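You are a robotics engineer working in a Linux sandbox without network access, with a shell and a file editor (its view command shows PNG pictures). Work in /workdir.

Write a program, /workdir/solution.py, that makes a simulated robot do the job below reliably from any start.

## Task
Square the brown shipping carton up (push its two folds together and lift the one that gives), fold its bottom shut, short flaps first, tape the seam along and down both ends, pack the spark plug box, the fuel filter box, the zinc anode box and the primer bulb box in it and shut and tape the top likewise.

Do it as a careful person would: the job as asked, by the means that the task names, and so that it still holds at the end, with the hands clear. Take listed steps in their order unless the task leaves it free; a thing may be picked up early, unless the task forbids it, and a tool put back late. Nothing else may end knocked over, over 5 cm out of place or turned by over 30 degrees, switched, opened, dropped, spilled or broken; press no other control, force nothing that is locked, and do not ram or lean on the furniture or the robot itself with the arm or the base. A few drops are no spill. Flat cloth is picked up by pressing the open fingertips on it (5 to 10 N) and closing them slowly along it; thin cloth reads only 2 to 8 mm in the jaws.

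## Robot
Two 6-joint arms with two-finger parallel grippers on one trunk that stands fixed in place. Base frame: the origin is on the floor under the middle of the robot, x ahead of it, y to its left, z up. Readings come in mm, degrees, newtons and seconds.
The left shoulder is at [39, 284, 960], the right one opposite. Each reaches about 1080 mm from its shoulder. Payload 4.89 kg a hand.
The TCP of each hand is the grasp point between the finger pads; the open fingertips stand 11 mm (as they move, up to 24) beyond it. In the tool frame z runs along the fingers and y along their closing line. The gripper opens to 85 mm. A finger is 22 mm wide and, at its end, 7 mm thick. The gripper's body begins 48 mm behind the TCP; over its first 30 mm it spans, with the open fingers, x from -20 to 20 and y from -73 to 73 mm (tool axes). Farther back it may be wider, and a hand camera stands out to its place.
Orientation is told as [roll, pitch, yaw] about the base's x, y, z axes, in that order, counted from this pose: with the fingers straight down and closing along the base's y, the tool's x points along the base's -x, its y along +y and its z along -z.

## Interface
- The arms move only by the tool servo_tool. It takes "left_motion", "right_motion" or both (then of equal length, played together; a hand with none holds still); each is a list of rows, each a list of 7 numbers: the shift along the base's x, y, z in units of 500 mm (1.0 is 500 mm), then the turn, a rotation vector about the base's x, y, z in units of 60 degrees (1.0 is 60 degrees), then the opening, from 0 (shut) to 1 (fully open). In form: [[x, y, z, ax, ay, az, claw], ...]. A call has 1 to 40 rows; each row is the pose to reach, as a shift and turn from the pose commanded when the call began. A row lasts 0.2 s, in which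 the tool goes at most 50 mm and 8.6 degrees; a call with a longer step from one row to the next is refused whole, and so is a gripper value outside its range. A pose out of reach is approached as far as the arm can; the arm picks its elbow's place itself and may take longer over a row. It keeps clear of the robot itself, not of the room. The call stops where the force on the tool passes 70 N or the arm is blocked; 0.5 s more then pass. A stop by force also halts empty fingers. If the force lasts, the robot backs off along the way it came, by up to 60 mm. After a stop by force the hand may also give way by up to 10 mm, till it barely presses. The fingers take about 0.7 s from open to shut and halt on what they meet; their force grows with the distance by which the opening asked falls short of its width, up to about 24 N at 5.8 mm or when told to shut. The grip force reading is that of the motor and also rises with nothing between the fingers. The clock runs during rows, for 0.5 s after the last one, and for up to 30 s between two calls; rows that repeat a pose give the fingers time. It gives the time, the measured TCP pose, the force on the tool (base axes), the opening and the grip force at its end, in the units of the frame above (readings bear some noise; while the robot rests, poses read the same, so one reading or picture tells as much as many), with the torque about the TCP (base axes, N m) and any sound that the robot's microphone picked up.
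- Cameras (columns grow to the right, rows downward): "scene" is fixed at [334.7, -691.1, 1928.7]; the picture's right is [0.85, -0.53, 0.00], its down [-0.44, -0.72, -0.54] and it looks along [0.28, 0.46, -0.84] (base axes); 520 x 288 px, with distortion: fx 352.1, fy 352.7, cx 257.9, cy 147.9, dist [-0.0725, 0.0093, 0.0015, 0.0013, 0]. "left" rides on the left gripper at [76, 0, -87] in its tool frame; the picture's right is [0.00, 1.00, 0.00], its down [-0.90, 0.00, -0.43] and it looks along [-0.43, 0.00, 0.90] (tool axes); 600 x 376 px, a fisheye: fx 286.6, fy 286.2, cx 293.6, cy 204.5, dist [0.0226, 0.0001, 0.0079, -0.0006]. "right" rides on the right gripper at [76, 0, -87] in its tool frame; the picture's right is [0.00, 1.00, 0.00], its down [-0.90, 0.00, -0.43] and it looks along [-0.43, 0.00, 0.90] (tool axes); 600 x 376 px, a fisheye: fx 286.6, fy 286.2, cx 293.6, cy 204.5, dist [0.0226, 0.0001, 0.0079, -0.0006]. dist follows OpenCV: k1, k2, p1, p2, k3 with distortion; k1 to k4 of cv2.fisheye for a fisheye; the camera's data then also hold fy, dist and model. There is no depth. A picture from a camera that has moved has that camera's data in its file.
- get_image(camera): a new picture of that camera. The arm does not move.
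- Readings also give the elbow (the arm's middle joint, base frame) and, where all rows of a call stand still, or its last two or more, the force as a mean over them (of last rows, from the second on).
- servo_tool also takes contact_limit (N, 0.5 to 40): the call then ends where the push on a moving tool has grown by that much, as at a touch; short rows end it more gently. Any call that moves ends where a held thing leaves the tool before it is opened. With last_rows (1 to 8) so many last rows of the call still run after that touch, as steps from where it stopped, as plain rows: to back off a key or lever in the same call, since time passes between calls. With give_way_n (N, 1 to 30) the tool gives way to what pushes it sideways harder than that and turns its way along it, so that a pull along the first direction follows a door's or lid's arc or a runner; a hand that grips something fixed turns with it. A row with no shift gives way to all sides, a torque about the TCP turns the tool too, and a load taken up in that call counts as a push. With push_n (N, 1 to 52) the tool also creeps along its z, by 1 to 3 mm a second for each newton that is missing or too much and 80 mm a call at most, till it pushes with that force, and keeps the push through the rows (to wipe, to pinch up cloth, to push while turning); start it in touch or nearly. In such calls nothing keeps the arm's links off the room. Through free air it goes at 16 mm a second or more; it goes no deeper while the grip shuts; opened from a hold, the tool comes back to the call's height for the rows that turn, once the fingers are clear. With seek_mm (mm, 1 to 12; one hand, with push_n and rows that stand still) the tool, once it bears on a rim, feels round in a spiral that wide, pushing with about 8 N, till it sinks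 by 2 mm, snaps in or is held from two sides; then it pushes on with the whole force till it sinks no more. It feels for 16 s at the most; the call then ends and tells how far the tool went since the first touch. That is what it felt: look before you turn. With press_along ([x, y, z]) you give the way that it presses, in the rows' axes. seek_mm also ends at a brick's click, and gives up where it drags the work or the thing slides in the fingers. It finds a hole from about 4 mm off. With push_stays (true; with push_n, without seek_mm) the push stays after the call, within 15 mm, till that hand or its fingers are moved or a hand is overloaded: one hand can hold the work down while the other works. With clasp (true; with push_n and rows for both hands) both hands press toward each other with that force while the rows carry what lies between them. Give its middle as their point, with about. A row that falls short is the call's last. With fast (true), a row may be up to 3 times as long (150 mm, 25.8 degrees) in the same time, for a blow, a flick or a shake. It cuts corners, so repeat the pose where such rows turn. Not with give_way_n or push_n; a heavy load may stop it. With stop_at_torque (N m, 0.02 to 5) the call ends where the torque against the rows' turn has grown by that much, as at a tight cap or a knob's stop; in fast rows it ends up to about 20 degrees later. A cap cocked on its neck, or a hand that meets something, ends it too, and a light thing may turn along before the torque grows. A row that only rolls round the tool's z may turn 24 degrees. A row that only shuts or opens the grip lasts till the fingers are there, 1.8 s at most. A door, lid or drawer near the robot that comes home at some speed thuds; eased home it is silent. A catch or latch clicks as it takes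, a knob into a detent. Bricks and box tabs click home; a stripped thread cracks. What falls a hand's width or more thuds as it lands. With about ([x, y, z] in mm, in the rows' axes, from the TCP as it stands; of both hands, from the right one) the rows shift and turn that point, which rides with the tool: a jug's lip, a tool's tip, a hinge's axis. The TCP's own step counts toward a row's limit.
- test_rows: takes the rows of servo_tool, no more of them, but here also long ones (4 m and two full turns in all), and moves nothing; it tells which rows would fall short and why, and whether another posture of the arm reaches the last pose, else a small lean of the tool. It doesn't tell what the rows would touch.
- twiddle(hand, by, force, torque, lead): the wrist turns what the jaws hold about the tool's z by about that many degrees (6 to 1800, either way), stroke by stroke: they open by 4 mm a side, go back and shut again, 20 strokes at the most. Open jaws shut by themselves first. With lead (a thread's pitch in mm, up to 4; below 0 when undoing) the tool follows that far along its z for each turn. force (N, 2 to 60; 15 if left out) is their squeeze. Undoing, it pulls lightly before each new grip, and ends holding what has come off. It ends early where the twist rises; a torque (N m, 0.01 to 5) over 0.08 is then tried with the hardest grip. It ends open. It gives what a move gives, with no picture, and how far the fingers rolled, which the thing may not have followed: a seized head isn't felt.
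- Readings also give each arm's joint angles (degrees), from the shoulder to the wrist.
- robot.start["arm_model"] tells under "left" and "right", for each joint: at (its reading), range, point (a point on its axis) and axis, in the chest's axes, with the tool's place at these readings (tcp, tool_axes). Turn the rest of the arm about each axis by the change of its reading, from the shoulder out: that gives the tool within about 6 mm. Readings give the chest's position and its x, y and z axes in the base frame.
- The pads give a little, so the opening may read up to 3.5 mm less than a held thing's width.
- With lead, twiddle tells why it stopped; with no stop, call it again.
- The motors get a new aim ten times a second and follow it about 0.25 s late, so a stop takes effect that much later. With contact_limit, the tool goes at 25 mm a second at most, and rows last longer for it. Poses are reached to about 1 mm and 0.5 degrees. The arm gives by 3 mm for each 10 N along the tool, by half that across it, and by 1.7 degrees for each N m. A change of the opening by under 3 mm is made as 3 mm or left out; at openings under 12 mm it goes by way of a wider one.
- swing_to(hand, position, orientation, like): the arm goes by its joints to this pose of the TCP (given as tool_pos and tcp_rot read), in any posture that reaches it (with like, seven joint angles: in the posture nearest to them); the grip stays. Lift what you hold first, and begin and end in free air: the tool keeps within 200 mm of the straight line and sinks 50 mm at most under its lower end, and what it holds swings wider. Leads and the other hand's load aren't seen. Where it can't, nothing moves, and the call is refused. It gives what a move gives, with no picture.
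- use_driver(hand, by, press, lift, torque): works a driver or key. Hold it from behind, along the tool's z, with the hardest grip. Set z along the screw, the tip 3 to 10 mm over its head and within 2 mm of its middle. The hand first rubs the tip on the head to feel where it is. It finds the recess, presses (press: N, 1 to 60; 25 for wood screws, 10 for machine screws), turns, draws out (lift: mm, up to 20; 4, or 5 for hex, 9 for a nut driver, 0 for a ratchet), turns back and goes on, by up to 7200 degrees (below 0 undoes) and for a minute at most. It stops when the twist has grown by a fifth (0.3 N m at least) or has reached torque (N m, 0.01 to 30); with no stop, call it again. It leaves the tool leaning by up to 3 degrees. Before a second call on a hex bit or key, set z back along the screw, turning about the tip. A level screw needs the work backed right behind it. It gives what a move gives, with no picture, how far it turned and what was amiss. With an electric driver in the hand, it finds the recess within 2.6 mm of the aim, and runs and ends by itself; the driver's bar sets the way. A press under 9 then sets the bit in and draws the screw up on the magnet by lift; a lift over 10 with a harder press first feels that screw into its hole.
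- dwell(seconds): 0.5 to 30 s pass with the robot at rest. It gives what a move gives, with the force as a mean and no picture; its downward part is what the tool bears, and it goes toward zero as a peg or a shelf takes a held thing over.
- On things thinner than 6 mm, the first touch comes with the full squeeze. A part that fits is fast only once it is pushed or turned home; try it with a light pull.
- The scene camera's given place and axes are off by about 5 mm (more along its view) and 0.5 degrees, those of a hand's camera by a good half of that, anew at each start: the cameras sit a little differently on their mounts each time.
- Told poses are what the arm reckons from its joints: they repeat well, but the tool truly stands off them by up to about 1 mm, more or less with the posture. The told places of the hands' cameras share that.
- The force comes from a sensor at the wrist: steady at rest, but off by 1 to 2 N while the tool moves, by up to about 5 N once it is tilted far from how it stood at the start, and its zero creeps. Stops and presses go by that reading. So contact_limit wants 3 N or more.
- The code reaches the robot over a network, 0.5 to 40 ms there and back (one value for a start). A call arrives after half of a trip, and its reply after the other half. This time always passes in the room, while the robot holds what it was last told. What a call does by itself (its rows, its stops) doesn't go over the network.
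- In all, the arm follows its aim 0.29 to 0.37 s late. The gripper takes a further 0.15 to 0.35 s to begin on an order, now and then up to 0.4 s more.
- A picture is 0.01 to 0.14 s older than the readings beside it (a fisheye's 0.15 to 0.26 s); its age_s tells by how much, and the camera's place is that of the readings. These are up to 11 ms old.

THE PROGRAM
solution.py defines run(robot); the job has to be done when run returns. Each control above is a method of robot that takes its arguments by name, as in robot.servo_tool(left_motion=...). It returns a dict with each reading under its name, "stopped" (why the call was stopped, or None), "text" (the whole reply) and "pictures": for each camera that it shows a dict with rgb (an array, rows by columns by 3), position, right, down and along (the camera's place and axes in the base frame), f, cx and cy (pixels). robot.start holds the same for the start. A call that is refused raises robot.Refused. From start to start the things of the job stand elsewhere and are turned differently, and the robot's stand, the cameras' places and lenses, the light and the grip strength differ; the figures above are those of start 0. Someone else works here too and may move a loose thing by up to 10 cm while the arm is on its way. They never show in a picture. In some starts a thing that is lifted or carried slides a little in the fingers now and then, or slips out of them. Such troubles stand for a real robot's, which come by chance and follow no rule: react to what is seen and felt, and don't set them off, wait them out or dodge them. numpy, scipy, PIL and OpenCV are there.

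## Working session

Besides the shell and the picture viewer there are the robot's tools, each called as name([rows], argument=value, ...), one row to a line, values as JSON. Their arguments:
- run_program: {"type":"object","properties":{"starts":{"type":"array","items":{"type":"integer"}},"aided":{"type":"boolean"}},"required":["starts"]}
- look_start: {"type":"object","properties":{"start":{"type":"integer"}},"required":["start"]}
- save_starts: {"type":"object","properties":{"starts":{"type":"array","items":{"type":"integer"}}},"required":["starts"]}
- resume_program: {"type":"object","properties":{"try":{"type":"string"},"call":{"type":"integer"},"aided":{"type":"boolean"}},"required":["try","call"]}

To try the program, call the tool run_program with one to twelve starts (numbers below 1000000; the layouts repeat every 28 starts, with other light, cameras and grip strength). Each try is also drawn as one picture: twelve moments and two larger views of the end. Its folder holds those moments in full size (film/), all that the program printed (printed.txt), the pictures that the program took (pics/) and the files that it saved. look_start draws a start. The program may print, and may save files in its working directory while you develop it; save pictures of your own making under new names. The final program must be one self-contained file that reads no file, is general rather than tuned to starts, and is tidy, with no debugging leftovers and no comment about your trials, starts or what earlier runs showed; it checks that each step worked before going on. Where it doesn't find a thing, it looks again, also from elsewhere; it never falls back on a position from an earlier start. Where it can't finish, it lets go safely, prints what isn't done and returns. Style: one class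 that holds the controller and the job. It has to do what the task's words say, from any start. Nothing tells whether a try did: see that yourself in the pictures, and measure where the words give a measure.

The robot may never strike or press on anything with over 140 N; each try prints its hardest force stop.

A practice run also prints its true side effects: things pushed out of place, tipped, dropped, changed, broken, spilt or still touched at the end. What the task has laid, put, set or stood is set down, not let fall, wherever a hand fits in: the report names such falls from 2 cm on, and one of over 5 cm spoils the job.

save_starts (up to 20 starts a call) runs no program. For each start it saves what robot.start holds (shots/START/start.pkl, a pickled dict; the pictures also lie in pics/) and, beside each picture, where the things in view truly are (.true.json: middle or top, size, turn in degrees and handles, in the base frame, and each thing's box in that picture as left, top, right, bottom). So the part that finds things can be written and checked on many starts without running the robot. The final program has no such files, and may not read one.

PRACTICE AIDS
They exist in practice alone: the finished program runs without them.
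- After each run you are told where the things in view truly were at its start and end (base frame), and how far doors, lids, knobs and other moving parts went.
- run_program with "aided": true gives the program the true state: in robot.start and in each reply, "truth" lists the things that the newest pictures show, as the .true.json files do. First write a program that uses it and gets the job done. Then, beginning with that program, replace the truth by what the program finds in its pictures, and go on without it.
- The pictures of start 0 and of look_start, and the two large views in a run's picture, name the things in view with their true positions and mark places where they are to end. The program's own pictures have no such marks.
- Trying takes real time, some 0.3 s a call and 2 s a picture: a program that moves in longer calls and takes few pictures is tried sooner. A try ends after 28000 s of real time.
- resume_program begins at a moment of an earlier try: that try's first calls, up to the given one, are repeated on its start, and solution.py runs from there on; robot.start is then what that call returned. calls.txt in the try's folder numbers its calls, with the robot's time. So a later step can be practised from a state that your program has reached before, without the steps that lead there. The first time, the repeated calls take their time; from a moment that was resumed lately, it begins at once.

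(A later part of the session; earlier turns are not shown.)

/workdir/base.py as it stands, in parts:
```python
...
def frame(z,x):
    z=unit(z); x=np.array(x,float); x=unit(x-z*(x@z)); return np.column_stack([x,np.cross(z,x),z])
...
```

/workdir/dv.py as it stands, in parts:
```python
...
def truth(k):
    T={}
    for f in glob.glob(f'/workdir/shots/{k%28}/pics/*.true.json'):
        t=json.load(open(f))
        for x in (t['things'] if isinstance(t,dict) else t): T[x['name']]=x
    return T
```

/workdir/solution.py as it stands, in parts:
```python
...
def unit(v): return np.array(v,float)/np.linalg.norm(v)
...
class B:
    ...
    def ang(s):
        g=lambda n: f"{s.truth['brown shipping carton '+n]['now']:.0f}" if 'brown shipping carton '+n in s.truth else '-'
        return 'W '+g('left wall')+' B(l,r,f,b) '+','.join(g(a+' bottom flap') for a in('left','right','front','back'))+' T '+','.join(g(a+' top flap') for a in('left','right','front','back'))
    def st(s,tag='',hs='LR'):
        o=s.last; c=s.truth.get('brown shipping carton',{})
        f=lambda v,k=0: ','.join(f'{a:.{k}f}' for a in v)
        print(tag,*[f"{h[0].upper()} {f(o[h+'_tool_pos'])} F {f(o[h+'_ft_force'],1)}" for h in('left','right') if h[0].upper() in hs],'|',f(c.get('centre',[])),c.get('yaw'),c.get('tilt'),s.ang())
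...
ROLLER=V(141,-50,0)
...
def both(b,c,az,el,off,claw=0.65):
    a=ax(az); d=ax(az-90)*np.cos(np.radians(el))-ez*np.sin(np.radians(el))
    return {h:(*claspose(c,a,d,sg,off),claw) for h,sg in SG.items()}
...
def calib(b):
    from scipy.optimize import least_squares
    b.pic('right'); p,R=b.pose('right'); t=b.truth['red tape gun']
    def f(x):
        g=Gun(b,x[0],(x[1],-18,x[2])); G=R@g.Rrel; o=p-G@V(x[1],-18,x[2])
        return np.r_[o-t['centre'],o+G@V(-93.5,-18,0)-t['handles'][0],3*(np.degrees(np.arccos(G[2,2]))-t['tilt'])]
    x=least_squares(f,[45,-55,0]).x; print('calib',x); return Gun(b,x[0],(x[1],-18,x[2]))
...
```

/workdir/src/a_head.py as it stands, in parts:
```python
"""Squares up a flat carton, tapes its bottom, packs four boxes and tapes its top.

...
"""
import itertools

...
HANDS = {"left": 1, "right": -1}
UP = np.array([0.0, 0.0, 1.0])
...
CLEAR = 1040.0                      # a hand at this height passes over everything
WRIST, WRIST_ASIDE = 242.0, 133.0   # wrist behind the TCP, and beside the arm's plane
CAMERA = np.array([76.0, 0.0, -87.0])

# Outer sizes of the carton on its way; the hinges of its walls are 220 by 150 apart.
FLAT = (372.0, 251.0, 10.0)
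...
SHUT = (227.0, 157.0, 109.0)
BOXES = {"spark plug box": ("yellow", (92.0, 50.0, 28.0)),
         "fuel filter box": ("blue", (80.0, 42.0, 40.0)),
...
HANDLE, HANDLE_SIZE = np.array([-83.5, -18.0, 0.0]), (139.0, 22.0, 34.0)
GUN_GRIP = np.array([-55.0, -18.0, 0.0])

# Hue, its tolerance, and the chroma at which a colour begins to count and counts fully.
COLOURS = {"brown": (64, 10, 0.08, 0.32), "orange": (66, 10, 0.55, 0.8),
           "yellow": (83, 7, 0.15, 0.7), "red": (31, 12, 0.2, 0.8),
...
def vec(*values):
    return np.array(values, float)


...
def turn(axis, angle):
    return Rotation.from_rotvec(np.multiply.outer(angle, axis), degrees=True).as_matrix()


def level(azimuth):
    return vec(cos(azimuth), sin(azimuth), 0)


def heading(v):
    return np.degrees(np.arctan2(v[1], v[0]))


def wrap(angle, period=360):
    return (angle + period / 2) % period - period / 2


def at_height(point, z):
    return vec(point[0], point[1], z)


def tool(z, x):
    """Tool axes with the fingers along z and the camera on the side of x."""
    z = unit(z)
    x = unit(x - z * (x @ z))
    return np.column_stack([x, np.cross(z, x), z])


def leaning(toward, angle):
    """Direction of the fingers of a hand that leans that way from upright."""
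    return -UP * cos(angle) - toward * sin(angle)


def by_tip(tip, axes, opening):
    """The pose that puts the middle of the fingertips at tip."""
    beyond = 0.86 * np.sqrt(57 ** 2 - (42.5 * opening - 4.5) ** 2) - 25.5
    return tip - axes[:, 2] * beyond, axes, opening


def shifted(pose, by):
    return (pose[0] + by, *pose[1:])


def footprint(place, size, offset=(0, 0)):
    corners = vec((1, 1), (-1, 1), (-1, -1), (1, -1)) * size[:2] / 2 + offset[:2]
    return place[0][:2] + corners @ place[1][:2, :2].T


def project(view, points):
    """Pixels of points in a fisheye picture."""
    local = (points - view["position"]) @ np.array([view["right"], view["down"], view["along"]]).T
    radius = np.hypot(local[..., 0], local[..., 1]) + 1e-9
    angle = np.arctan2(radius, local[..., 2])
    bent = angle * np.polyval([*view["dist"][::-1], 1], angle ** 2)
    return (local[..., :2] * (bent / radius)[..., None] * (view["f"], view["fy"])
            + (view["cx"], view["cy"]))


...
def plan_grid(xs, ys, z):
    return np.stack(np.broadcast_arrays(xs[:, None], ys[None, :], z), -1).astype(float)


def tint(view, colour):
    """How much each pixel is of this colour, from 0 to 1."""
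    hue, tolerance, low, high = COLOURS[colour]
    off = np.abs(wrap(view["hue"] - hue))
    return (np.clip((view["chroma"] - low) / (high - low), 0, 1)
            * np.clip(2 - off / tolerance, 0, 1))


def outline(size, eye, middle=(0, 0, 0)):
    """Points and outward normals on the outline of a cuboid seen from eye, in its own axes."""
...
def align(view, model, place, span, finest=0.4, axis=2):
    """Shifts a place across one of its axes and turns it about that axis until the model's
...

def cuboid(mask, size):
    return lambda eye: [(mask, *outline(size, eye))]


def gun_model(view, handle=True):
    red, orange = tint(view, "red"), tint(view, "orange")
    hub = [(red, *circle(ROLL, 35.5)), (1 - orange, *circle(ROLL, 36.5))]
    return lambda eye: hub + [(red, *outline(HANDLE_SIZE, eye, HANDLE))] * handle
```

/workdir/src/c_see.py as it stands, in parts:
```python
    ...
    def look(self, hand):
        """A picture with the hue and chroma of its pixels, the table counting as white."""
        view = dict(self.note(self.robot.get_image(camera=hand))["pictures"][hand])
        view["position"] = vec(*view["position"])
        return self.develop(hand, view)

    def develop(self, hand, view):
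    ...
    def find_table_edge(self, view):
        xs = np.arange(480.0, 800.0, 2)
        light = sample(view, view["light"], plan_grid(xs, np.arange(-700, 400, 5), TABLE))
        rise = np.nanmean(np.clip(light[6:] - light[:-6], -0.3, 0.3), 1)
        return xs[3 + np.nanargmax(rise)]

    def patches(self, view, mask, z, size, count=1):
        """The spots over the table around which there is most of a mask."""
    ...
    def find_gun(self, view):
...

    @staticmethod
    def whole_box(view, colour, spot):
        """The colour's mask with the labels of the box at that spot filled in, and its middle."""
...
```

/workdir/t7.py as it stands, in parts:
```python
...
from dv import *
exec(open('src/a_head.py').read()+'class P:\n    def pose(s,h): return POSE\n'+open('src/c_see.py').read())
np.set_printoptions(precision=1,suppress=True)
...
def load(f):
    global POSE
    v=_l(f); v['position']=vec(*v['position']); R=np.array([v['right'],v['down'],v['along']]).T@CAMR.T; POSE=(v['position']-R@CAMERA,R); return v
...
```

View /workdir/runs/027_start20/film.png

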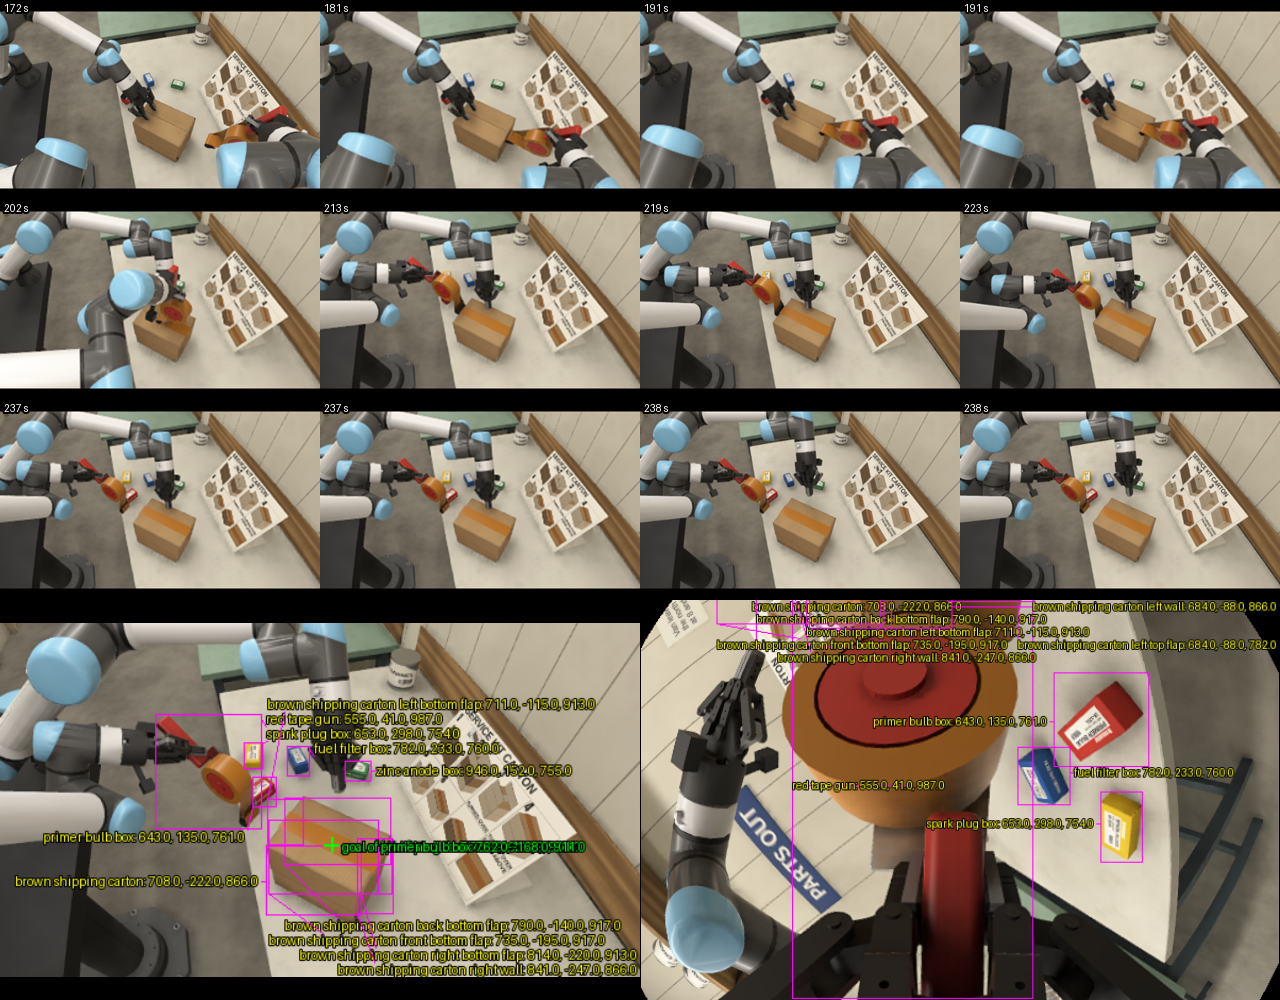

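```bash
cd /workdir && python3 - <<'E'
s=open('src/a_head.py').read()
old=s[s.index('# Outer sizes of the carton'):s.index('BOXES = {')]
new='''# The carton on its way: its outer size, and where the middle of that lies from the middle of
# its walls. The hinges of the walls are 220 by 150 apart, and the flaps are 75 long.
FLAT = (372.0, 251.0, 10.0)
LYING = (227.0, 251.0, 157.0), (0.0, 0.0, 0.0)
STANDING = (227.0, 157.0, 251.0), (0.0, 0.0, 0.0)
BOTTOM_UP = (227.0, 157.0, 180.0), (0.0, 0.0, -35.5)
ON_ITS_SIDE = (227.0, 180.0, 157.0), (0.0, 35.5, 0.0)
UPRIGHT = (227.0, 157.0, 180.0), (0.0, 0.0, 35.5)
SHUT = (227.0, 157.0, 109.0), (0.0, 0.0, 0.0)
HINGE, LID = 51.0, 54.5             # the long flaps' hinges and shut faces, over that middle
SQUARE, ASKEW = 91.0, 125.0         # the seam's headings for rolling over and for taping
'''
s=s.replace(old,new)
s=s.replace('''GUN_GRIP = np.array([-55.0, -18.0, 0.0])
''','''GUN_GRIP = np.array([-55.0, -18.0, 0.0])
GUN_OUTLINE = np.array([(-153, -30, 0), (-153, -6, 0), (10, 62, 0), (62, 62, 0), (153, -5, 0),
                        (153, -62, 0)])
''')
s=s.replace('''WRIST, WRIST_ASIDE''','''REACH = 890.0                       # of an upright hand, from the foot of its arm
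WRIST, WRIST_ASIDE''',1)
s=s.replace('''def project(view, points):''','''def hull(*polygons):
    return cv2.convexHull(np.vstack(polygons).astype(np.float32))[:, 0]


def overlap(one, other):
    return cv2.intersectConvexConvex(hull(one), hull(other))[0]


def angle_between(one, other):
    return np.degrees(Rotation.from_matrix(one @ other.T).magnitude())


def within(frame, place):
    """A place as seen from a pose or from another place."""
    return (place[0] - frame[0]) @ frame[1], frame[1].T @ place[1]


def outside(frame, place):
    """The inverse of within."""
    return frame[0] + frame[1] @ place[0], frame[1] @ place[1]


def between(one, other, share):
    """A place on the table that far on the way from one to the other."""
    angle = wrap(heading(other[1][:, 0]) - heading(one[1][:, 0]))
    return one[0] + (other[0] - one[0]) * share, turn(UP, angle * share) @ one[1]


def project(view, points):''')
s=s.replace('''def cuboid(mask, size):
    return lambda eye: [(mask, *outline(size, eye))]''','''def cuboid(mask, size, middle=(0, 0, 0)):
    return lambda eye: [(mask, *outline(size, eye, middle))]''')
open('src/a_head.py','w').write(s)
E
cat > src/b_ctrl.py <<'E'


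class Packer:
    """Moves the two arms, reads the hands' cameras and does the job."""

    def __init__(self, robot):
        self.robot = robot
        self.now = dict(robot.start)
        self.aim = {hand: (*self.pose(hand), 1.0) for hand in HANDS}
        self.foot = {hand: vec(*self.now["chest position"]) + self.now["arm_model"][hand]["point"][0]
                     for hand in HANDS}
        self.held = {}                  # for each hand, the place of its load in the tool's axes
        self.white, self.aside = {}, {}
        self.edge = self.gun = self.gun_home = self.flat = self.carton = self.shape = None
        self.flat_spot = self.work_spot = self.table_view = self.hub = None
        self.boxes, self.packed = {}, {}

    # Moving

    def note(self, reply):
        self.now.update(reply)
        return reply

    def pose(self, hand):
        turned = Rotation.from_euler("xyz", self.now[hand + "_tcp_rot"], degrees=True)
        return vec(*self.now[hand + "_tool_pos"]), turned.as_matrix() * (-1, 1, -1)

    def force(self, hand):
        return vec(*self.now[hand + "_ft_force"])

    def width(self, hand):
        return self.now[hand + "_grip_width"]

    def distance(self, hand, point):
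        return np.linalg.norm((point - self.foot[hand])[:2])

    def wrist_roll(self, hand, pose):
        """The angle of the arm's last joint at a pose; it can't pass half a turn."""
        wrist = (pose[0] - WRIST * pose[1][:, 2] - self.foot[hand])[:2]
        aside = np.degrees(np.arcsin(min(WRIST_ASIDE / np.linalg.norm(wrist), 1)))
        return heading(level(heading(wrist) + 90 + HANDS[hand] * aside) @ pose[1][:, 1::-1])

    def line(self, hand, start, goal, step):
        """The straight way between two poses, turning to the side that the wrist allows, as a
        function of the share gone, and the number of rows that it needs."""
        swing = Rotation.from_matrix(goal[1] @ start[1].T).as_rotvec(degrees=True)

        def way(share):
            return (start[0] + (goal[0] - start[0]) * share,
                    turn(swing, share) @ start[1] @ turn(UP, spin * share), goal[2])

        spin, angle = 0, np.linalg.norm(swing)
        if angle > 20:
            shares = np.linspace(0, 1, 13)
            roll = np.unwrap([self.wrist_roll(hand, way(s)) for s in shares], period=360)[-1]
            spin = wrap(roll) - roll
            angle = 12 * max(angle_between(way(s)[1], way(s + 1 / 12)[1]) for s in shares[:-1])
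        return way, int(np.ceil(max(np.linalg.norm(goal[0] - start[0]) / step, angle / 8, 0.5)))

    def move(self, step=48, rest=0, limit=None, **ways):
        """Takes the named hands to a pose each, or through lists of poses in step with each
        other. With a limit it ends at a touch, and tells whether there was one."""
        ways = {hand: [self.aim[hand], *(way if isinstance(way, list) else [way])]
                for hand, way in ways.items()}
        rows = []
        for legs in zip(*(zip(way, way[1:]) for way in ways.values())):
            lines = {hand: self.line(hand, *leg, step) for hand, leg in zip(ways, legs)}
            count = max(needed for _, needed in lines.values())
            rows += [{hand: way(k / count) for hand, (way, _) in lines.items()}
                     for k in range(1, count + 1)]
        rows += rows[-1:] * rest
        for first in range(0, len(rows), 40):
            others = {hand: pose for hand, pose in self.aim.items() if hand not in ways}
            stop = self.send(rows[first:first + 40], limit)
            if not stop:
                continue
            if "as much as was asked" in stop:
                if others and any(self.missed(hand, pose) > 1 for hand, pose in others.items()):
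                    self.move(**others)
                return True
            if "left the tool" not in stop or any(hand in stop for hand in self.held):
                raise RuntimeError(stop)
            left = rows[first + int(re.search(r"row (\d+)", stop)[1]) - 1:]
            self.move(**others) if others else None
            return self.move(step, 0, limit, **{hand: [row[hand] for row in left] for hand in ways})
        return False

    def missed(self, hand, pose):
        return np.linalg.norm(self.pose(hand)[0] - pose[0])

    def send(self, rows, limit):
        """Plays up to 40 rows of poses, and tells why they were stopped."""
        call = {"contact_limit": limit} if limit else {}
        for hand in rows[0]:
            start, axes, _ = self.aim[hand]
            call[hand + "_motion"] = [
                [*((point - start) / 500).tolist(),
                 *(Rotation.from_matrix(turned @ axes.T).as_rotvec(degrees=True) / 60).tolist(),
                 float(opening)] for point, turned, opening in (row[hand] for row in rows)]
        stop = self.note(self.robot.servo_tool(**call))["stopped"]
        self.aim.update(rows[-1])
        short = 0
        for hand, pose in self.aim.items():
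            off = max(self.missed(hand, pose) - 0.7 * np.linalg.norm(self.force(hand)),
                      2 * angle_between(self.pose(hand)[1], pose[1])
                      - 5 * np.linalg.norm(self.now[hand + "_moment"]))
            if stop or off > 3:
                self.aim[hand] = (*self.pose(hand), pose[2])
                short = max(short, off)
        if short > 20 and not stop:
            raise RuntimeError("a hand can't get there")
        return stop

    def nudge(self, hand, by, **options):
        return self.move(**{hand: shifted(self.aim[hand], by)}, **options)

    def grip(self, hand, opening):
        self.move(rest=2, **{hand: (*self.aim[hand][:2], opening)})

    def lower(self, depth, *hands, limit=3):
        """Lowers hands slowly until one of them touches something."""
        return self.move(step=2.5, limit=limit,
                         **{hand: shifted(self.aim[hand], -depth * UP) for hand in hands})

    def travel(self, **goals):
        """Takes hands to their poses by way of a height at which nothing stands."""
        self.move(rest=1, **{hand: [shifted(pose, UP * max(CLEAR - pose[0][2], 0))
                                    for pose in (self.aim[hand], goal)] + [goal]
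                             for hand, goal in goals.items()})

    def holding(self, hand, place):
        """The pose that brings the hand's load to a place."""
        axes = place[1] @ self.held[hand][1].T
        return place[0] - axes @ self.held[hand][0], axes, 0

    def viewpoint(self, x, y):
        """The pose with the camera high above that spot, looking down and ahead."""
        axes = tool(leaning(level(180), 8), level(180))
        return vec(x, y, 1260) - axes @ CAMERA, axes, 1

    def parked(self, hand):
        return self.viewpoint(540, 400 * HANDS[hand])
E
sed -i 's/^import itertools$/import itertools\nimport re/' src/a_head.py
python3 - <<'E'
import pickle
s=pickle.load(open('/workdir/shots/0/start.pkl','rb')); print(s['arm_model']['left']['point'][0], s['arm_model']['right']['point'][0], s['chest position']); print(list(s))
E
head -12 runs/028_start1/calls.txt | cut -c1-200
```

```text
[60.0, 420.0, 0.0] [60.0, -420.0, 0.0] [-0.0, -0.0, 960.3]
['stopped', 'text', 'time', 'left_tool_pos', 'left_tcp_rot', 'left_ft_force', 'left_moment', 'left_grip_width', 'left_gripper_force', 'left_joint angles', 'left_elbow', 'right_tool_pos', 'right_tcp_rot', 'right_ft_force', 'right_moment', 'right_grip_width', 'right_gripper_force', 'right_joint angles', 'right_elbow', 'chest position', 'chest axes', 'pictures', 'arm_model']
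1 1.9 s servo_tool
2 2.0 s get_image
3 2.0 s get_image
4 2.0 s get_image
5 4.6 s servo_tool
6 4.6 s get_image
7 8.3 s servo_tool
8 8.3 s get_image
9 8.3 s get_image
10 10.1 s servo_tool
11 10.1 s get_image
12 12.0 s servo_tool
```

```bash
cd /workdir && python3 - <<'E'
s=open('src/c_see.py').read()
s=s.replace('''        view = dict(self.note(self.robot.get_image(camera=hand))["pictures"][hand])
        view["position"] = vec(*view["position"])
        return self.develop(hand, view)
''','''        if hand not in self.views:
            view = dict(self.note(self.robot.get_image(camera=hand))["pictures"][hand])
            view["position"] = vec(*view["position"])
            self.views[hand] = self.develop(hand, view)
        return self.views[hand]
''')
s=s.replace('''    @staticmethod
    def whole_box''','''    def find_carton(self, view):
        """The opened carton, in the shape that it should have by now."""
        brown = tint(view, "brown")
        middle, axes = self.carton
        for spot in itertools.chain([middle], self.patches(view, brown, middle[2], 220)):
            for angle in (0, -25, 25):
                place, found = align(view, cuboid(brown, *self.shape),
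                                     (spot, turn(UP, angle) @ axes), 30)
                if found > 0.7:
                    return place
        return None

    @staticmethod
    def whole_box''')
s+='''
    def search(self, hand, name, finder, near):
        """Looks at a spot and around it from one viewpoint after another, until the finder
        makes out the thing."""
        for offset in ((-170, 0), (-70, 130), (-70, -130), (-270, 0), (0, 0)):
            way = near[:2] + offset - self.foot[hand][:2]
            pose = self.viewpoint(*self.foot[hand][:2] + unit(way) * min(np.linalg.norm(way), 700))
            if self.missed(hand, pose) > 5:
                self.travel(**{hand: pose})
            found = finder(self.look(hand))
            if found is not None:
                return found
        raise RuntimeError(f"the {name} is not to be seen")
'''
open('src/c_see.py','w').write(s)
s=open('src/b_ctrl.py').read()
s=s.replace('self.white, self.aside = {}, {}','self.views, self.white, self.aside = {}, {}, {}')
s=s.replace('''        self.aim.update(rows[-1])
''','''        self.aim.update(rows[-1])
        self.views = {}
''')
s=s.replace('''    def travel(self''','''    def press(self, force, free):
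        """Brings the downward push of hands to a force; free has their readings out of touch."""
        for _ in range(8):
            lack = {hand: force - (self.force(hand) - zero)[2] for hand, zero in free.items()}
            if max(np.abs(list(lack.values()))) < 2:
                return
            self.move(rest=1, **{hand: shifted(self.aim[hand], -0.4 * lack[hand] * UP)
                                 for hand in free})
        raise RuntimeError("there is nothing firm under the fingers")

    def travel(self''')
open('src/b_ctrl.py','w').write(s)
E
cat > src/d_job.py <<'E'

    # Making room

    def survey(self):
        self.travel(left=self.viewpoint(610, 130), right=self.viewpoint(610, -420))
        self.edge = self.find_table_edge(self.look("left"))
        self.search("right", "tape gun", self.find_gun, vec(780, -420))
        self.flat = self.search("right", "flat carton", self.find_flat_carton, vec(780, -420))
        self.choose_spots()

    def choose_spots(self):
        """Where to square the carton and where to pack it: on the table, beside the tape gun
        and within reach of both hands."""
        beside_gun = (self.gun[0] + GUN_OUTLINE @ self.gun[1].T)[:, 1].max()
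        self.flat_spot = (vec(max(735, self.edge + 115), max(beside_gun + 271, -200),
                              TABLE + FLAT[2] / 2), turn(UP, 90))
        x = np.clip(self.edge + 88, 720, 810)
        reached = self.foot["left"][1] + 38 - np.sqrt(900 ** 2 - (x - self.foot["left"][0]) ** 2)
        self.work_spot = vec(x, max(reached, beside_gun + 225, -150), TABLE)

    def in_the_way(self, outline_):
        """Whether a patch of the table is needed for the carton and the hands that work it."""
        work = self.work_spot, turn(UP, SQUARE)
        zones = [footprint(work, vec(407, 337))]
        if self.carton is None:
            zones += [footprint(between(self.flat, self.flat_spot, share), vec(*FLAT) + 30)
                      for share in np.linspace(0, 1, 6)]
            zones.append(footprint(self.flat_spot, vec(370, 190), vec(185, 35)))
        return any(overlap(outline_, zone) > 0 for zone in zones)

    def other_boxes(self, name):
        return [footprint(place, vec(*size)) for other, (place, size) in self.boxes.items()
                if other != name]

    def free_spot(self, name):
        """The nearest place on the bare table where a box is out of the way and easy to take."""
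        (middle, _), size = self.boxes[name]
        spots = plan_grid(np.arange(self.edge + 55, 930, 15), np.arange(60, 455, 15), middle[2])
        places = [(spot, turn(UP, angle)) for spot in spots.reshape(-1, 3) for angle in (0, 90)
                  if self.distance("left", spot) < REACH - 20]
        for gap in (40, 25):
            for place in sorted(places, key=lambda p: np.linalg.norm(p[0] - middle)):
                room = footprint(place, vec(*size) + 2 * gap)
                if not (self.in_the_way(footprint(place, vec(*size) + 20))
                        or any(overlap(room, other) for other in self.other_boxes(name))):
                    return place
        raise RuntimeError(f"there is no room for the {name}")

    def find_boxes(self):
        for name in BOXES:
            if name not in self.packed:
                self.boxes[name] = self.search("left", name, lambda v, n=name: self.find_box(v, n),
                                               vec(780, 130))

    def clear_table(self):
        for _ in range(14):
            self.find_boxes()
            misplaced = [name for name, (place, size) in self.boxes.items()
                         if self.in_the_way(footprint(place, vec(*size))) or not self.grasp(name)]
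            if not misplaced:
                return
            name = min(misplaced, key=lambda n: self.distance("left", self.boxes[n][0][0])
                       + (0 if self.grasp(n) else 500))
            if self.pick_box(name):
                self.put_box(name, self.free_spot(name))
        raise RuntimeError("the boxes stay in the way")

    def drag(self, start, goal, contacts, force):
        """Presses shut fingers on a thing, at spots given in its own axes, and slides it."""
        ways = {}
        for hand, contact in contacts.items():
            tips = [outside(between(start, goal, share), (contact, np.eye(3)))[0]
                    for share in np.linspace(0, 1, 7)]
            far = max(tips, key=lambda tip, h=hand: self.distance(h, tip))
            slope = np.clip((self.distance(hand, far) - REACH + 20) / WRIST, 0.1, 0.62)
            home = heading(self.foot[hand] - far)
            axes = tool(leaning(level(home), np.degrees(np.arcsin(slope))),
                        level(home - 90 * HANDS[hand]))
            ways[hand] = [by_tip(tip + 7 * slope * UP, axes, 0) for tip in tips]
        self.travel(**{hand: shifted(way[0], 60 * UP) for hand, way in ways.items()})
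        free = {hand: self.force(hand) for hand in ways}
        if self.move(limit=4, **{hand: shifted(way[0], 4 * UP) for hand, way in ways.items()}):
            raise RuntimeError("something is under the fingers")
        self.press(force, free)
        self.move(step=10, **{hand: [shifted(pose, self.aim[hand][0] - way[0][0]) for pose in way]
                              for hand, way in ways.items()})
        self.move(**{hand: shifted(self.aim[hand], 60 * UP) for hand in ways})

    # Boxes

    def grasp(self, name):
        """A pose that takes a box across its width with room for the fingers, if there is one."""
        (middle, axes), size = self.boxes[name]
        poses = []
        for ahead, side in itertools.product((12, 0), (1, -1)):
            tip = at_height(middle + side * ahead * axes[:, 0], TABLE + max(7, size[2] - 26))
            pose = by_tip(tip, tool(-UP, side * axes[:, 0]), size[1] / 85)
            fingers = footprint(pose, vec(28, size[1] + 44))
            if (self.distance("left", tip) < REACH + 15 and abs(self.wrist_roll("left", pose)) < 165
                    and not any(overlap(fingers, other) for other in self.other_boxes(name))):
                poses.append((*pose[:2], (size[1] + 16) / 85))
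        return poses[0] if poses else None

    def pick_box(self, name):
        """Lifts a box. Where it can't be taken, draws it toward free room and returns False."""
        for _ in range(4):
            place, size = self.boxes[name]
            pose = self.grasp(name)
            if not pose:
                way = self.free_spot(name)[0] - place[0]
                goal = place[0] + unit(way) * min(np.linalg.norm(way), 160), place[1]
                self.drag(place, goal, {"left": size[2] / 2 * UP}, 5)
                return False
            over = (at_height(pose[0], TABLE + 140), *pose[1:])
            if self.missed("left", over) < 15 and angle_between(over[1], self.aim["left"][1]) < 15:
                break
            self.travel(left=over)
            seen = self.find_box(self.look("left"), name)
            if seen is None:
                return False
            self.boxes[name] = seen
        else:
            return False
        self.move(left=(at_height(pose[0], TABLE + size[2] + 45), *pose[1:]))
        if self.move(left=pose, step=4, limit=4):
            self.nudge("left", 4 * UP)
            if self.aim["left"][0][2] - 20 > TABLE + size[2] - 8:
                self.nudge("left", 60 * UP)
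                return False
        self.grip("left", 0)
        if abs(self.width("left") - size[1] + 1) > 5:
            self.grip("left", pose[2])
            self.nudge("left", 60 * UP)
            return False
        middle, axes = within(self.pose("left"), place)
        self.held["left"] = middle * (1, 0, 1), tool(UP, vec(1, 0, 0)) * (1, -1, -1)
        self.nudge("left", 62 * UP, step=20)
        return True

    def put_box(self, name, place):
        ways = [self.holding("left", (place[0], turn(UP, angle) @ place[1])) for angle in (0, 180)]
        pose = min(ways, key=lambda way: abs(self.wrist_roll("left", way)))
        self.move(left=[shifted(pose, 62 * UP), shifted(pose, 20 * UP)], step=30)
        self.set_down("left", 30, (self.boxes[name][1][1] + 16) / 85)
        self.nudge("left", 60 * UP)

    def set_down(self, hand, depth, opening):
        if not self.lower(depth, hand):
            raise RuntimeError("there is nothing to set the load on")
        del self.held[hand]
        self.grip(hand, opening)

    def pack(self, name):
        """The boxes go into the carton in two stacks, the hand's camera toward the middle."""
        self.locate_carton()
        self.travel(right=self.parked("right"))
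        for _ in range(6):
            if self.pick_box(name):
                break
            self.find_boxes()
        else:
            raise RuntimeError(f"the {name} can't be taken")
        size = self.boxes[name][1]
        side = min((1, -1), key=lambda s: sum(h for at, h in self.packed.values() if at == s))
        if len(self.packed) == 3:
            side = -sum(at for at, _ in self.packed.values())
        below = 7 + sum(high for at, high in self.packed.values() if at == side)
        place = outside(self.carton, (vec(50 * side, 0, below + size[2] / 2 - LID),
                                      turn(UP, 90 + 90 * side)))
        pose = self.holding("left", place)
        self.travel(left=(at_height(pose[0], 990), *pose[1:]))
        if self.move(left=shifted(pose, 12 * UP), limit=4):
            raise RuntimeError(f"the {name} meets something on its way in")
        self.set_down("left", 24, (size[1] + 9) / 85)
        self.packed[name] = side, size[2]
        del self.boxes[name]
        self.move(left=(at_height(pose[0], CLEAR), *self.aim["left"][1:]), step=30)

    # Squaring and carrying the carton

    def lay_ready(self):
        """Slides the flat carton to its spot."""
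        for _ in range(8):
            self.travel(left=self.parked("left"))
            self.flat = self.search("right", "flat carton", self.find_flat_carton, self.flat[0])
            angle = angle_between(self.flat[1], self.flat_spot[1])
            if np.linalg.norm(self.flat[0] - self.flat_spot[0]) < 15 and angle < 5:
                return
            goal = between(self.flat, self.flat_spot, min(1, 50 / max(angle, 1)))

            def awkward(contact, places=(self.flat, goal)):
                arms = [axes @ contact for _, axes in places]
                beyond = max(self.distance(hand, middle + side * arm) - REACH - 90
                             for hand, side in HANDS.items() for (middle, _), arm in zip(places, arms))
                return 3 * max(beyond, 0) - min(*(arm[1] for arm in arms), 110) - np.hypot(*contact[:2])

            rim = [vec(u, v, 0) for u in range(-160, 161, 40) for v in range(-100, 101, 25)]
            contact = min(rim, key=awkward)
            self.drag(self.flat, goal, {hand: side * contact + 7 * UP
                                        for hand, side in HANDS.items()}, 8)
            self.flat = goal
        raise RuntimeError("the flat carton doesn't slide to its spot")

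    def square_up(self):
        """Pushes the two folds together, lifts the right one and brings it over past square."""
        self.lay_ready()
        table = dict.fromkeys(HANDS, 0.0)

        def finger(hand, u, z, lean):
            axes = tool(leaning(vec(HANDS[hand], 0, 0), lean), vec(0, 1, 0))
            edge = vec(u, 0, z + table[hand] - FLAT[2] / 2) + 7 * HANDS[hand] * axes[:, 1]
            return by_tip(*outside(self.flat, (edge, axes)), 0)

        def left(u, lean, z=0):
            return finger("left", u, z + 14 * sin(lean), lean)

        def right(u, z):
            return finger("right", u, z + 6, 25)

        def swung(angle):
            return right(-35 - 145 * cos(angle), 145 * sin(angle) - 2.5)

        self.travel(left=left(200, 12, 60), right=right(-200, 60))
        self.move(left=left(200, 12, 22), right=right(-200, 22))
        for hand, pose in (("left", left(200, 12)), ("right", right(-200, 0))):
            touched = self.lower(27, hand)
            table[hand] = self.pose(hand)[0][2] - pose[0][2]
            if not touched or abs(table[hand]) > 3:
                raise RuntimeError("the table beside the folds is not free")
        self.move(left=left(200, 12), right=right(-200, 3.5))
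        self.move(left=left(181, 12), right=right(-181, 3.5), step=3, rest=1)
        if (self.force("left") - self.force("right")) @ self.flat[1][:, 0] < 5:
            raise RuntimeError("the folds are not between the fingers")
        self.move(right=right(-180, 28.5), step=4, rest=1)
        self.move(left=left(177, 12), right=right(-176, 28.5), step=1, rest=3)
        angles = (20, 30, 45, 60, 75, 90, 100)
        self.move(left=[left(183, min(1.15 * angle, 50), 1) for angle in angles],
                  right=[swung(angle) for angle in angles], step=8)
        self.note(self.robot.dwell(seconds=12))
        self.nudge("right", -50 * self.flat[1][:, 0], step=8)
        self.move(left=shifted(self.aim["left"], 30 * self.flat[1][:, 0] + 30 * UP),
                  right=shifted(self.aim["right"], 60 * UP))
        self.shape, self.carton = LYING, outside(self.flat, (vec(65, 0, 73.5), np.eye(3)))
        try:
            self.locate_carton()
        except RuntimeError:
            self.carton = None
            raise

    def locate_carton(self):
        self.travel(left=self.parked("left"),
                    right=self.viewpoint(*self.carton[0][:2] + (-170, 0)))
        self.carton = self.search("right", "carton", self.find_carton, self.carton[0])

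    @staticmethod
    def clasp(key):
        """Both hands' poses at the end walls, for the carton's middle and heading, the lean of
        the hands toward the robot and their gap from the walls."""
        middle, (azimuth, lean, gap) = key[:3], key[3:]
        along, ahead = level(azimuth), leaning(level(azimuth + 90), lean)
        poses = {}
        for hand, side in HANDS.items():
            axes = tool(ahead * sin(50) - side * along * cos(50), side * along)
            poses[hand] = middle + side * (112.5 + gap) * along + axes @ (11, 0, -19), axes, 0.65
        return poses

    def sweep(self, *keys, **options):
        steps = []
        for one, other in zip(keys, keys[1:]):
            count = max(int(np.ceil(np.max(np.abs(other - one) / (20, 20, 20, 5, 6, 6)))), 1)
            steps += [self.clasp(key) for key in np.linspace(one, other, count + 1)[1:]]
        return self.move(**{hand: [step[hand] for step in steps] for hand in HANDS}, **options)

    def carry(self, azimuth, shape):
        """Takes the carton between both hands to the work spot; where it is to get another
        shape, rolls it over forward by a quarter turn on the way."""
        self.locate_carton()
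        rolls = shape != self.shape
        middle = at_height(self.work_spot, TABLE + shape[0][2] / 2 - shape[1][2])
        middle[0] += 20 * (azimuth == ASKEW)
        start = vec(*self.carton[0], heading(self.carton[1][:, 0]), 55 if rolls else 30, -4)
        goal = vec(*middle, azimuth, -35 if rolls else 30, -4)
        up, apart = np.eye(6)[2], np.eye(6)[5]
        self.travel(**self.clasp(start + 140 * up + 48 * apart))
        self.move(**self.clasp(start + 48 * apart))
        free = self.force("left") - self.force("right")
        self.sweep(start + 48 * apart, start, rest=2)
        if (self.force("left") - self.force("right") - free) @ level(start[3]) < 12:
            raise RuntimeError("the carton is not between the hands")
        height = 900 if rolls else start[2] + 12
        self.sweep(start, start + (height - start[2]) * up, goal + (height - goal[2]) * up,
                   goal + 10 * up)
        self.shape, self.carton = shape, (middle, turn(UP, azimuth))
        self.lower(22, *HANDS)
        goal[2] += self.pose("left")[0][2] - self.clasp(goal)["left"][0][2]
        self.sweep(goal, goal + 36 * apart, goal + 44 * apart + 140 * up)

    # Folding

    def at_carton(self, axes, opening, u, v, z):
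        """The pose with the fingertips at a spot, all in the carton's axes, z over the hinges."""
        return by_tip(*outside(self.carton, (vec(u, v, z + HINGE), axes)), opening)

    def fold_shut(self):
        """Folds the short flaps, then the long ones, and leaves the left hand holding both."""
        self.locate_carton()
        along, across, _ = np.eye(3)

        def left(*spot, opening=0.5):
            return self.at_carton(tool(leaning(along, 35), along), opening, *spot)

        def right(*spot):
            return self.at_carton(tool(-UP, across), 1, *spot)

        def on_flap(angle, radius, off):
            return radius * sin(angle) - off * cos(angle), radius * cos(angle) + off * sin(angle)

        def pinch(angle, opening=0, back=0, sink=0):
            flap = -leaning(across, angle) * (1, 1, 1)
            axes = tool(-flap * cos(48) - along * sin(48), along)
            point = vec(90, -75, HINGE - sink) + 58 * flap - axes @ (0, 0, back)
            return (*outside(self.carton, (point - 1.7 * np.cross(flap, along), axes)), opening)

        def on_far_flap(angle):
            inward, z = on_flap(angle, 48, 3.5)
            return right(-20, inward - 86, z)

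        def on_near_flap(angle):
            inward, z = on_flap(angle, 48, 3.5)
            return left(60, 50.4 - inward, z + 6.3, opening=0.58)

        self.travel(left=left(135, 0, 110), right=right(-82.5, 0, 110))
        free_right = self.force("right")
        self.move(left=left(135, 0, 45), right=right(-82.5, 0, 45))
        angles = range(-5, 95, 6)
        self.move(left=[left(110 - d, 0, z - 3.5) for d, z in (on_flap(a, 44, 10.5) for a in angles)],
                  right=[right(d - 67.5, 0, z - 3.5)
                         for d, z in (on_flap(min(a, 88), 46, 3.5) for a in angles)])
        self.move(right=right(0, 0, 3), step=8)
        self.move(right=right(0, 0, -8), step=4, rest=1)

        self.move(left=[left(90, 0, 110), pinch(0, 0.5, 75)])
        self.move(left=pinch(0, 0.5), step=20)
        self.grip("left", 0)
        if not 1.5 < self.width("left") < 7:
            raise RuntimeError("the long flap is not between the fingers")
        self.move(left=[pinch(a, sink=3) for a in (0, 0, 4, 8, 12, *range(15, 46, 5))])
        self.move(right=right(0, 5, 75))
        self.move(left=[pinch(a, sink=2) for a in (50, 55, 60)])
        self.move(right=shifted(on_far_flap(60), 45 * UP))
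        self.move(right=on_far_flap(60), step=15)
        self.move(left=[pinch(60, 0.3)] * 2 + [pinch(60, 0.3, 70)])
        self.move(right=[on_far_flap(a) for a in range(65, 91, 5)], rest=1)
        self.press(11, {"right": free_right})

        self.move(left=[left(120, 30, 120, opening=0.58), shifted(on_near_flap(-10), 60 * UP)])
        free_left = self.force("left")
        self.move(left=[on_near_flap(a) for a in range(-10, 86, 5)])
        self.move(left=left(60, 2, 8, opening=0.58), step=3, rest=1)
        self.move(right=right(-20, -38, 120))
        self.press(13, {"left": free_left})

    # Taping

    def gun_grasp(self, place, opening):
        axes = tool(vec(1, 0, -1), vec(1, 0, 1))
        return (*outside(place, (GUN_GRIP, axes)), opening)

    def gun_aloft(self, azimuth):
        """A pose in free air on the right, where the gun can be swung round."""
        return vec(600, -500, 1090), tool(-UP, level(azimuth)), 0

    def pick_gun(self):
        for _ in range(4):
            over = shifted(self.gun_grasp(self.gun, 0.6), 130 * UP)
            if self.missed("right", over) < 15:
                break
            self.travel(right=over)
            view, last = self.look("right"), self.gun
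            if self.find_gun(view) is None:
                self.search("right", "tape gun", self.find_gun, last[0])
        self.move(right=shifted(self.gun_grasp(self.gun, 0.6), 50 * UP))
        if self.move(right=self.gun_grasp(self.gun, 0.6), limit=6):
            raise RuntimeError("the fingers don't get down beside the gun's handle")
        self.grip("right", 0)
        if abs(self.width("right") - HANDLE_SIZE[1]) > 4:
            raise RuntimeError("the gun's handle is not between the fingers")
        self.held["right"] = within(self.gun_grasp(self.gun, 0), self.gun)
        self.hub = self.hub_in_hand(), self.held["right"]
        self.nudge("right", 80 * UP, step=15)
        self.move(right=[shifted(self.aim["right"], 150 * UP),
                         self.gun_aloft(heading(self.gun[1][:, 0]))])

    def hub_in_hand(self):
        view = self.look("right")
        place = outside(self.pose("right"), self.held["right"])
        place, found = align(view, gun_model(view, False), place, 12, 0.2, axis=1)
        if found < 0.4:
            raise RuntimeError("the gun is not as it should be in the hand")
        return within(self.pose("right"), outside(place, (ROLL, np.eye(3))))[0]

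    def check_gun(self):
        """Follows how the gun has turned and slid between the pads, by its roll's hub."""
        first_hub, first = self.hub
        before = ROLL - GUN_GRIP
        now = before + (self.hub_in_hand() - first_hub) @ first[1]
        along = np.sqrt(now[0] ** 2 + now[2] ** 2 - before[2] ** 2)
        angle = heading(vec(along, before[2])) - heading(now[::2])
        axes = turn(vec(0, 1, 0), angle)
        slid = GUN_GRIP + axes @ (vec(along - before[0], 0, 0) - GUN_GRIP)
        self.held["right"] = outside(first, (slid, axes))
        return angle

    def put_gun_back(self):
        self.move(right=[shifted(self.aim["right"], UP * max(1090 - self.aim["right"][0][2], 0)),
                         self.gun_aloft(ASKEW + 100),
                         self.gun_aloft(heading(self.gun[1][:, 0]))], rest=1)
        self.check_gun()
        pose = self.holding("right", self.gun)
        self.move(right=[shifted(pose, 230 * UP), shifted(pose, 25 * UP)], step=30)
        self.set_down("right", 40, 0.6)
        self.nudge("right", 130 * UP)

    def gun_at(self, u, z, slant):
        """The pose with the gun's roller over the seam, z above the lid, the gun slanting back."""
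        along = vec(1, 0, 0)
        axes = tool(vec(0, 1, 0), leaning(-along, slant))
        return self.holding("right", outside(self.carton, (vec(u, 0, z + LID) - axes @ ROLLER, axes)))

    def hold_aside(self):
        """Moves the left hand off the seam and holds the carton down beside it."""
        for away in (-50, -42, -35, -28):
            axes = tool(leaning(level(away), 35), vec(0, -1, 0))
            pose = self.at_carton(axes, 0, 10, -58, 14)
            if self.distance("left", pose[0] - WRIST * pose[1][:, 2]) < REACH - 10:
                break
        lifted = shifted(self.aim["left"], 25 * UP)
        self.move(left=[lifted, shifted(lifted, self.carton[1] @ (30, -50, 30)),
                        shifted(pose, 40 * UP), pose], rest=1)
        free = self.force("left")
        self.nudge("left", -9 * UP, step=4, rest=1)
        self.press(11, {"left": free})

    def tape(self):
        """Rolls the tape up the right end, along the seam and down the left end, and cuts it."""
        slants, free = (35, 0, -30, -60), []
        aloft = self.gun_aloft(ASKEW + 100)
        self.move(right=aloft)
        for slant in slants[::-1]:
            self.move(right=(aloft[0], *self.gun_at(0, 0, slant)[1:]), rest=2)
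            free.append(self.force("right") @ self.carton[1])
        self.move(right=[shifted(self.gun_at(-175, -60, 35), 100 * UP), self.gun_at(-145, -60, 35)],
                  rest=1)
        self.check_gun()
        off, heard = np.zeros(2), []

        def roll(*spots):
            poses = []
            for u, z, facing, slant in spots:
                normal = vec(sin(facing), cos(facing))
                lever = (turn(UP, slant) @ (ROLLER - GUN_GRIP * 1) * (1, 1, 0))[:2]
                lever = (turn(UP, slant) @ (196, 32, 0))[:2]
                give = 0.3 * np.eye(2) + 4.7e-5 * np.outer(lever, lever)
                poses.append(self.gun_at(*vec(u, z) + off - 4 * give @ normal, slant))
            self.move(right=poses, rest=1)
            zero = [np.interp(slant, slants[::-1], part) for part in np.transpose(free)]
            push = (self.force("right") @ self.carton[1] - zero)[::2] @ normal
            off[:] += 0.7 * normal * (normal @ give @ normal) * np.clip(push - 4, -3, 6)
            heard.append(self.now["text"])

        def round_corner(side, facings, slant):
            for facing in facings:
                roll((side * 108.5 + 17 * sin(facing), 17 * cos(facing) - 5, facing, slant))

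        roll(*[(u, -60, -90, 35) for u in (-140, -135, -130, -125.5)])
        roll((-125.5, -60, -90, 35))
        for heights in (range(-55, -29, 5), range(-25, -4, 5)):
            roll(*[(-125.5, z, -90, 35) for z in heights])
        self.check_gun()
        round_corner(-1, range(-75, 1, 15), 35)
        roll(*[(u, 12, 0, 35) for u in (-104, -100, -95)])
        for spots in (range(-90, -39, 10), range(-30, 11, 10)):
            self.check_gun()
            roll(*[(u, 12, 0, 0.35 * (10 - u)) for u in spots])
        self.hold_aside()
        for spots in (range(15, 41, 5), range(45, 71, 5), range(75, 101, 5)):
            self.check_gun()
            roll(*[(u, 12, 0, (10 - u) / 1.5) for u in spots])
        round_corner(1, range(0, 91, 15), -60)
        for heights in ((-10, -15), range(-20, -41, -5), range(-45, -61, -5)):
            roll(*[(125.5, z, 90, -60) for z in heights])
        for slant in range(-55, -29, 5):
            roll((125.5, -60, 90, slant))
            if "snap" in heard[-1]:
                break
        self.move(right=self.gun_at(150, -66, slant), step=5)
        self.move(right=self.gun_at(200, -40, -45), step=15)
        self.nudge("left", 60 * UP)
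        self.travel(left=self.parked("left"))

    # The job

    def steps(self):
        return [("find the things", self.survey),
                ("make room for the carton", self.clear_table),
                ("square the carton up", self.square_up),
                ("stand the carton bottom up", lambda: self.carry(SQUARE, STANDING)),
                ("turn the carton for taping", lambda: self.carry(ASKEW, STANDING)),
                ("fold the bottom shut", self.fold_shut),
                ("take the gun", self.pick_gun),
                ("tape the bottom", self.tape),
                ("put the gun back", self.put_gun_back),
                ("lay the carton on its side", self.on_side),
                ("stand the carton upright", lambda: self.carry(SQUARE, UPRIGHT)),
                *[(f"pack the {name}", lambda name=name: self.pack(name)) for name in BOXES],
                ("turn the carton for taping", lambda: self.carry(ASKEW, UPRIGHT)),
                ("fold the top shut", self.fold_shut),
                ("take the gun", self.pick_gun),
                ("tape the top", self.tape),
                ("put the gun back", self.put_gun_back),
                ("clear the hands", lambda: self.travel(left=self.parked("left"), right=self.parked("right")))]

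    def on_side(self):
        self.shape = BOTTOM_UP
        self.carry(SQUARE, ON_ITS_SIDE)
E
cat > dev_tail.py <<'E'


# ---- dev only
import pickle, base64, traceback, time as _time
np.set_printoptions(precision=1, suppress=True, linewidth=200)
class Counting:
    def __init__(s, robot, n): s.r = robot; s.n = n; s.start = robot.start; s.Refused = robot.Refused
    def __getattr__(s, name):
        f = getattr(s.r, name)
        def call(**kw):
            o = f(**kw); s.n += 1
            return o
        return call
class Dev(Packer):
    def __init__(s, robot):
        s.truth = {}; s.logf = open('log.txt', 'w')
        Packer.__init__(s, robot); s.see_truth(robot.start)
    def see_truth(s, o):
        t = o.get('truth')
        if t:
            for x in (t['things'] if isinstance(t, dict) else t): s.truth[x['name']] = x
    def log(s, *a): print(*a, file=s.logf, flush=True)
    def ang(s):
        g = lambda n: f"{s.truth['brown shipping carton '+n]['now']:.0f}" if 'brown shipping carton '+n in s.truth else '-'
        c = s.truth.get('brown shipping carton', {})
        return ','.join('%.0f' % v for v in c.get('centre', [])) + f" {c.get('yaw')} {c.get('tilt')} W" + g('left wall') + ' B' + ','.join(g(a+' bottom flap') for a in ('left','right','front','back')) + ' T' + ','.join(g(a+' top flap') for a in ('left','right','front','back'))
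    def note(s, o):
        Packer.note(s, o); s.see_truth(o)
        fr = [f.name + ':%d' % f.lineno for f in traceback.extract_stack() if f.filename.endswith('solution.py') and f.name not in ('note','send','move','run','<lambda>','nudge','work','attempt','<module>')]
        f = lambda v, k=0: ','.join(f'{a:.{k}f}' for a in v)
        extra = ' '.join(l for l in o['text'].split('\n') if l.startswith('heard'))
        if o.get('pictures') and 'look' in fr[-1]: s.log(s.robot.n, 'PIC', list(o['pictures']), '>'.join(fr[-3:-1]))
        else: s.log(s.robot.n, 't%.0f' % o['time'], '>'.join(fr[-2:]), *[f"{h[0].upper()} {f(o[h+'_tool_pos'])} F {f(o[h+'_ft_force'],1)} g{o[h+'_grip_width']:.0f}" for h in HANDS], '|', s.ang() if s.truth else '', extra, ('STOP ' + o['stopped'][:70]) if o.get('stopped') else '')
        return o
    def develop(s, hand, view):
        pickle.dump((dict(view), s.pose(hand), s.held, s.carton, s.shape, s.gun, s.edge, s.white, s.aside, dict(s.truth)), open('v%03d.pkl' % s.robot.n, 'wb'))
        return Packer.develop(s, hand, view)
    def find_carton(s, view):
        r = Packer.find_carton(s, view); s.log('   carton', None if r is None else (r[0], round(heading(r[1][:, 0]), 1)), 'expected', s.carton[0], s.ang()); return r
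    def find_flat_carton(s, view):
        r = Packer.find_flat_carton(s, view); s.log('   flat', None if r is None else (r[0], round(heading(r[1][:, 0]), 1)), s.ang()); return r
    def find_box(s, view, name):
        r = Packer.find_box(s, view, name); t = s.truth.get(name, {}); s.log('   ', name, None if r is None else (r[0][0], round(heading(r[0][1][:, 0]), 1), r[1]), t.get('centre'), t.get('yaw')); return r
    def check_gun(s):
        r = Packer.check_gun(s); p = outside(s.pose('right'), s.held['right']); t = s.truth.get('red tape gun', {})
        s.log('   gun angle %.1f' % r, 'middle', p[0], 'tilt %.1f' % np.degrees(np.arccos(p[1][2, 2])), t.get('centre'), t.get('tilt')); return r
    def dump(s, k):
        d = {a: b for a, b in s.__dict__.items() if a not in ('robot', 'logf', 'views')}
        d['now'] = {a: b for a, b in s.now.items() if a not in ('pictures', 'truth')}
        pickle.dump((k, s.robot.n, d), open('state%02d.pkl' % k, 'wb'))
        s.log('== step', k, 'call', s.robot.n, 't', s.now['time'])
    def steps(s):
        def wrapped(k, name, step):
            def go():
                if k not in s.dumped: s.dump(k); s.dumped.add(k)
                s.log('--', name); step()
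            return name, go
        s.dumped = set(); all_ = Packer.steps(s)
        return [wrapped(k, *st) for k, st in enumerate(all_)][s.first:LAST]
def run(robot):
    k, n, d = pickle.loads(base64.b64decode(STATE)) if STATE else (0, 0, {})
    r = Counting(robot, n); r.start = {**d.get('now', {}), **robot.start}
    s = Dev(r); now = s.now; s.__dict__.update(d); s.now = now; s.first = k
    try:
        if hasattr(s, 'work') and not PLAIN: s.work()
        else:
            for name, step in s.steps(): step()
        s.dump(LAST or 99)
    except Exception as e:
        s.log(traceback.format_exc()); print('FAILED', repr(e), 'call', r.n)
    print('calls', r.n, 't', s.now['time'], s.ang())
E
cat > mk.py <<'E'
#!/usr/bin/env python3
"""mk.py [final] | [last=N] [from=RUN:STEP] [plain=1]"""
import sys,glob,base64,pickle
a=dict(x.split('=') if '=' in x else (x,1) for x in sys.argv[1:])
src=''.join(open(f).read() for f in sorted(glob.glob('/workdir/src/*.py')))
if 'final' not in a:
    st=''
    if 'from' in a:
        r,k=a['from'].split(':'); f=glob.glob(f'/workdir/runs/{r}*/state{int(k):02d}.pkl')[0]; b=open(f,'rb').read(); st=base64.b64encode(b).decode(); print(f,'resume at call',pickle.loads(b)[1])
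    src+=open('/workdir/dev_tail.py').read()+f"\nLAST={a.get('last','None')}\nPLAIN={a.get('plain',0)}\nSTATE='{st}'\n"
compile(src,'s','exec'); open('/workdir/solution.py','w').write(src)
E
chmod +x mk.py; ./mk.py last=5; python3 -m pyflakes solution.py 2>&1 | head
```

```text
python3.13: No module named pyflakes
```

```bash
cd /workdir && python3 - <<'E'
s=open('src/d_job.py').read()
s=s.replace("tool(UP, vec(1, 0, 0)) * (1, -1, -1)","np.diag([1, -1, -1])")
s=s.replace('''        side = min((1, -1), key=lambda s: sum(h for at, h in self.packed.values() if at == s))
        if len(self.packed) == 3:
            side = -sum(at for at, _ in self.packed.values())
''','''        side = (1, -1, -1, 1)[len(self.packed)]
''')
s=s.replace("flap = -leaning(across, angle) * (1, 1, 1)","flap = -leaning(across, angle)")
s=s.replace("                lever = (turn(UP, slant) @ (ROLLER - GUN_GRIP * 1) * (1, 1, 0))[:2]\n","")
s=s.replace("left(60, 2, 8, opening=0.58)","left(60, 2, 5, opening=0.58)")
open('src/d_job.py','w').write(s)
E
./mk.py last=5
```

```text
(no output)
```

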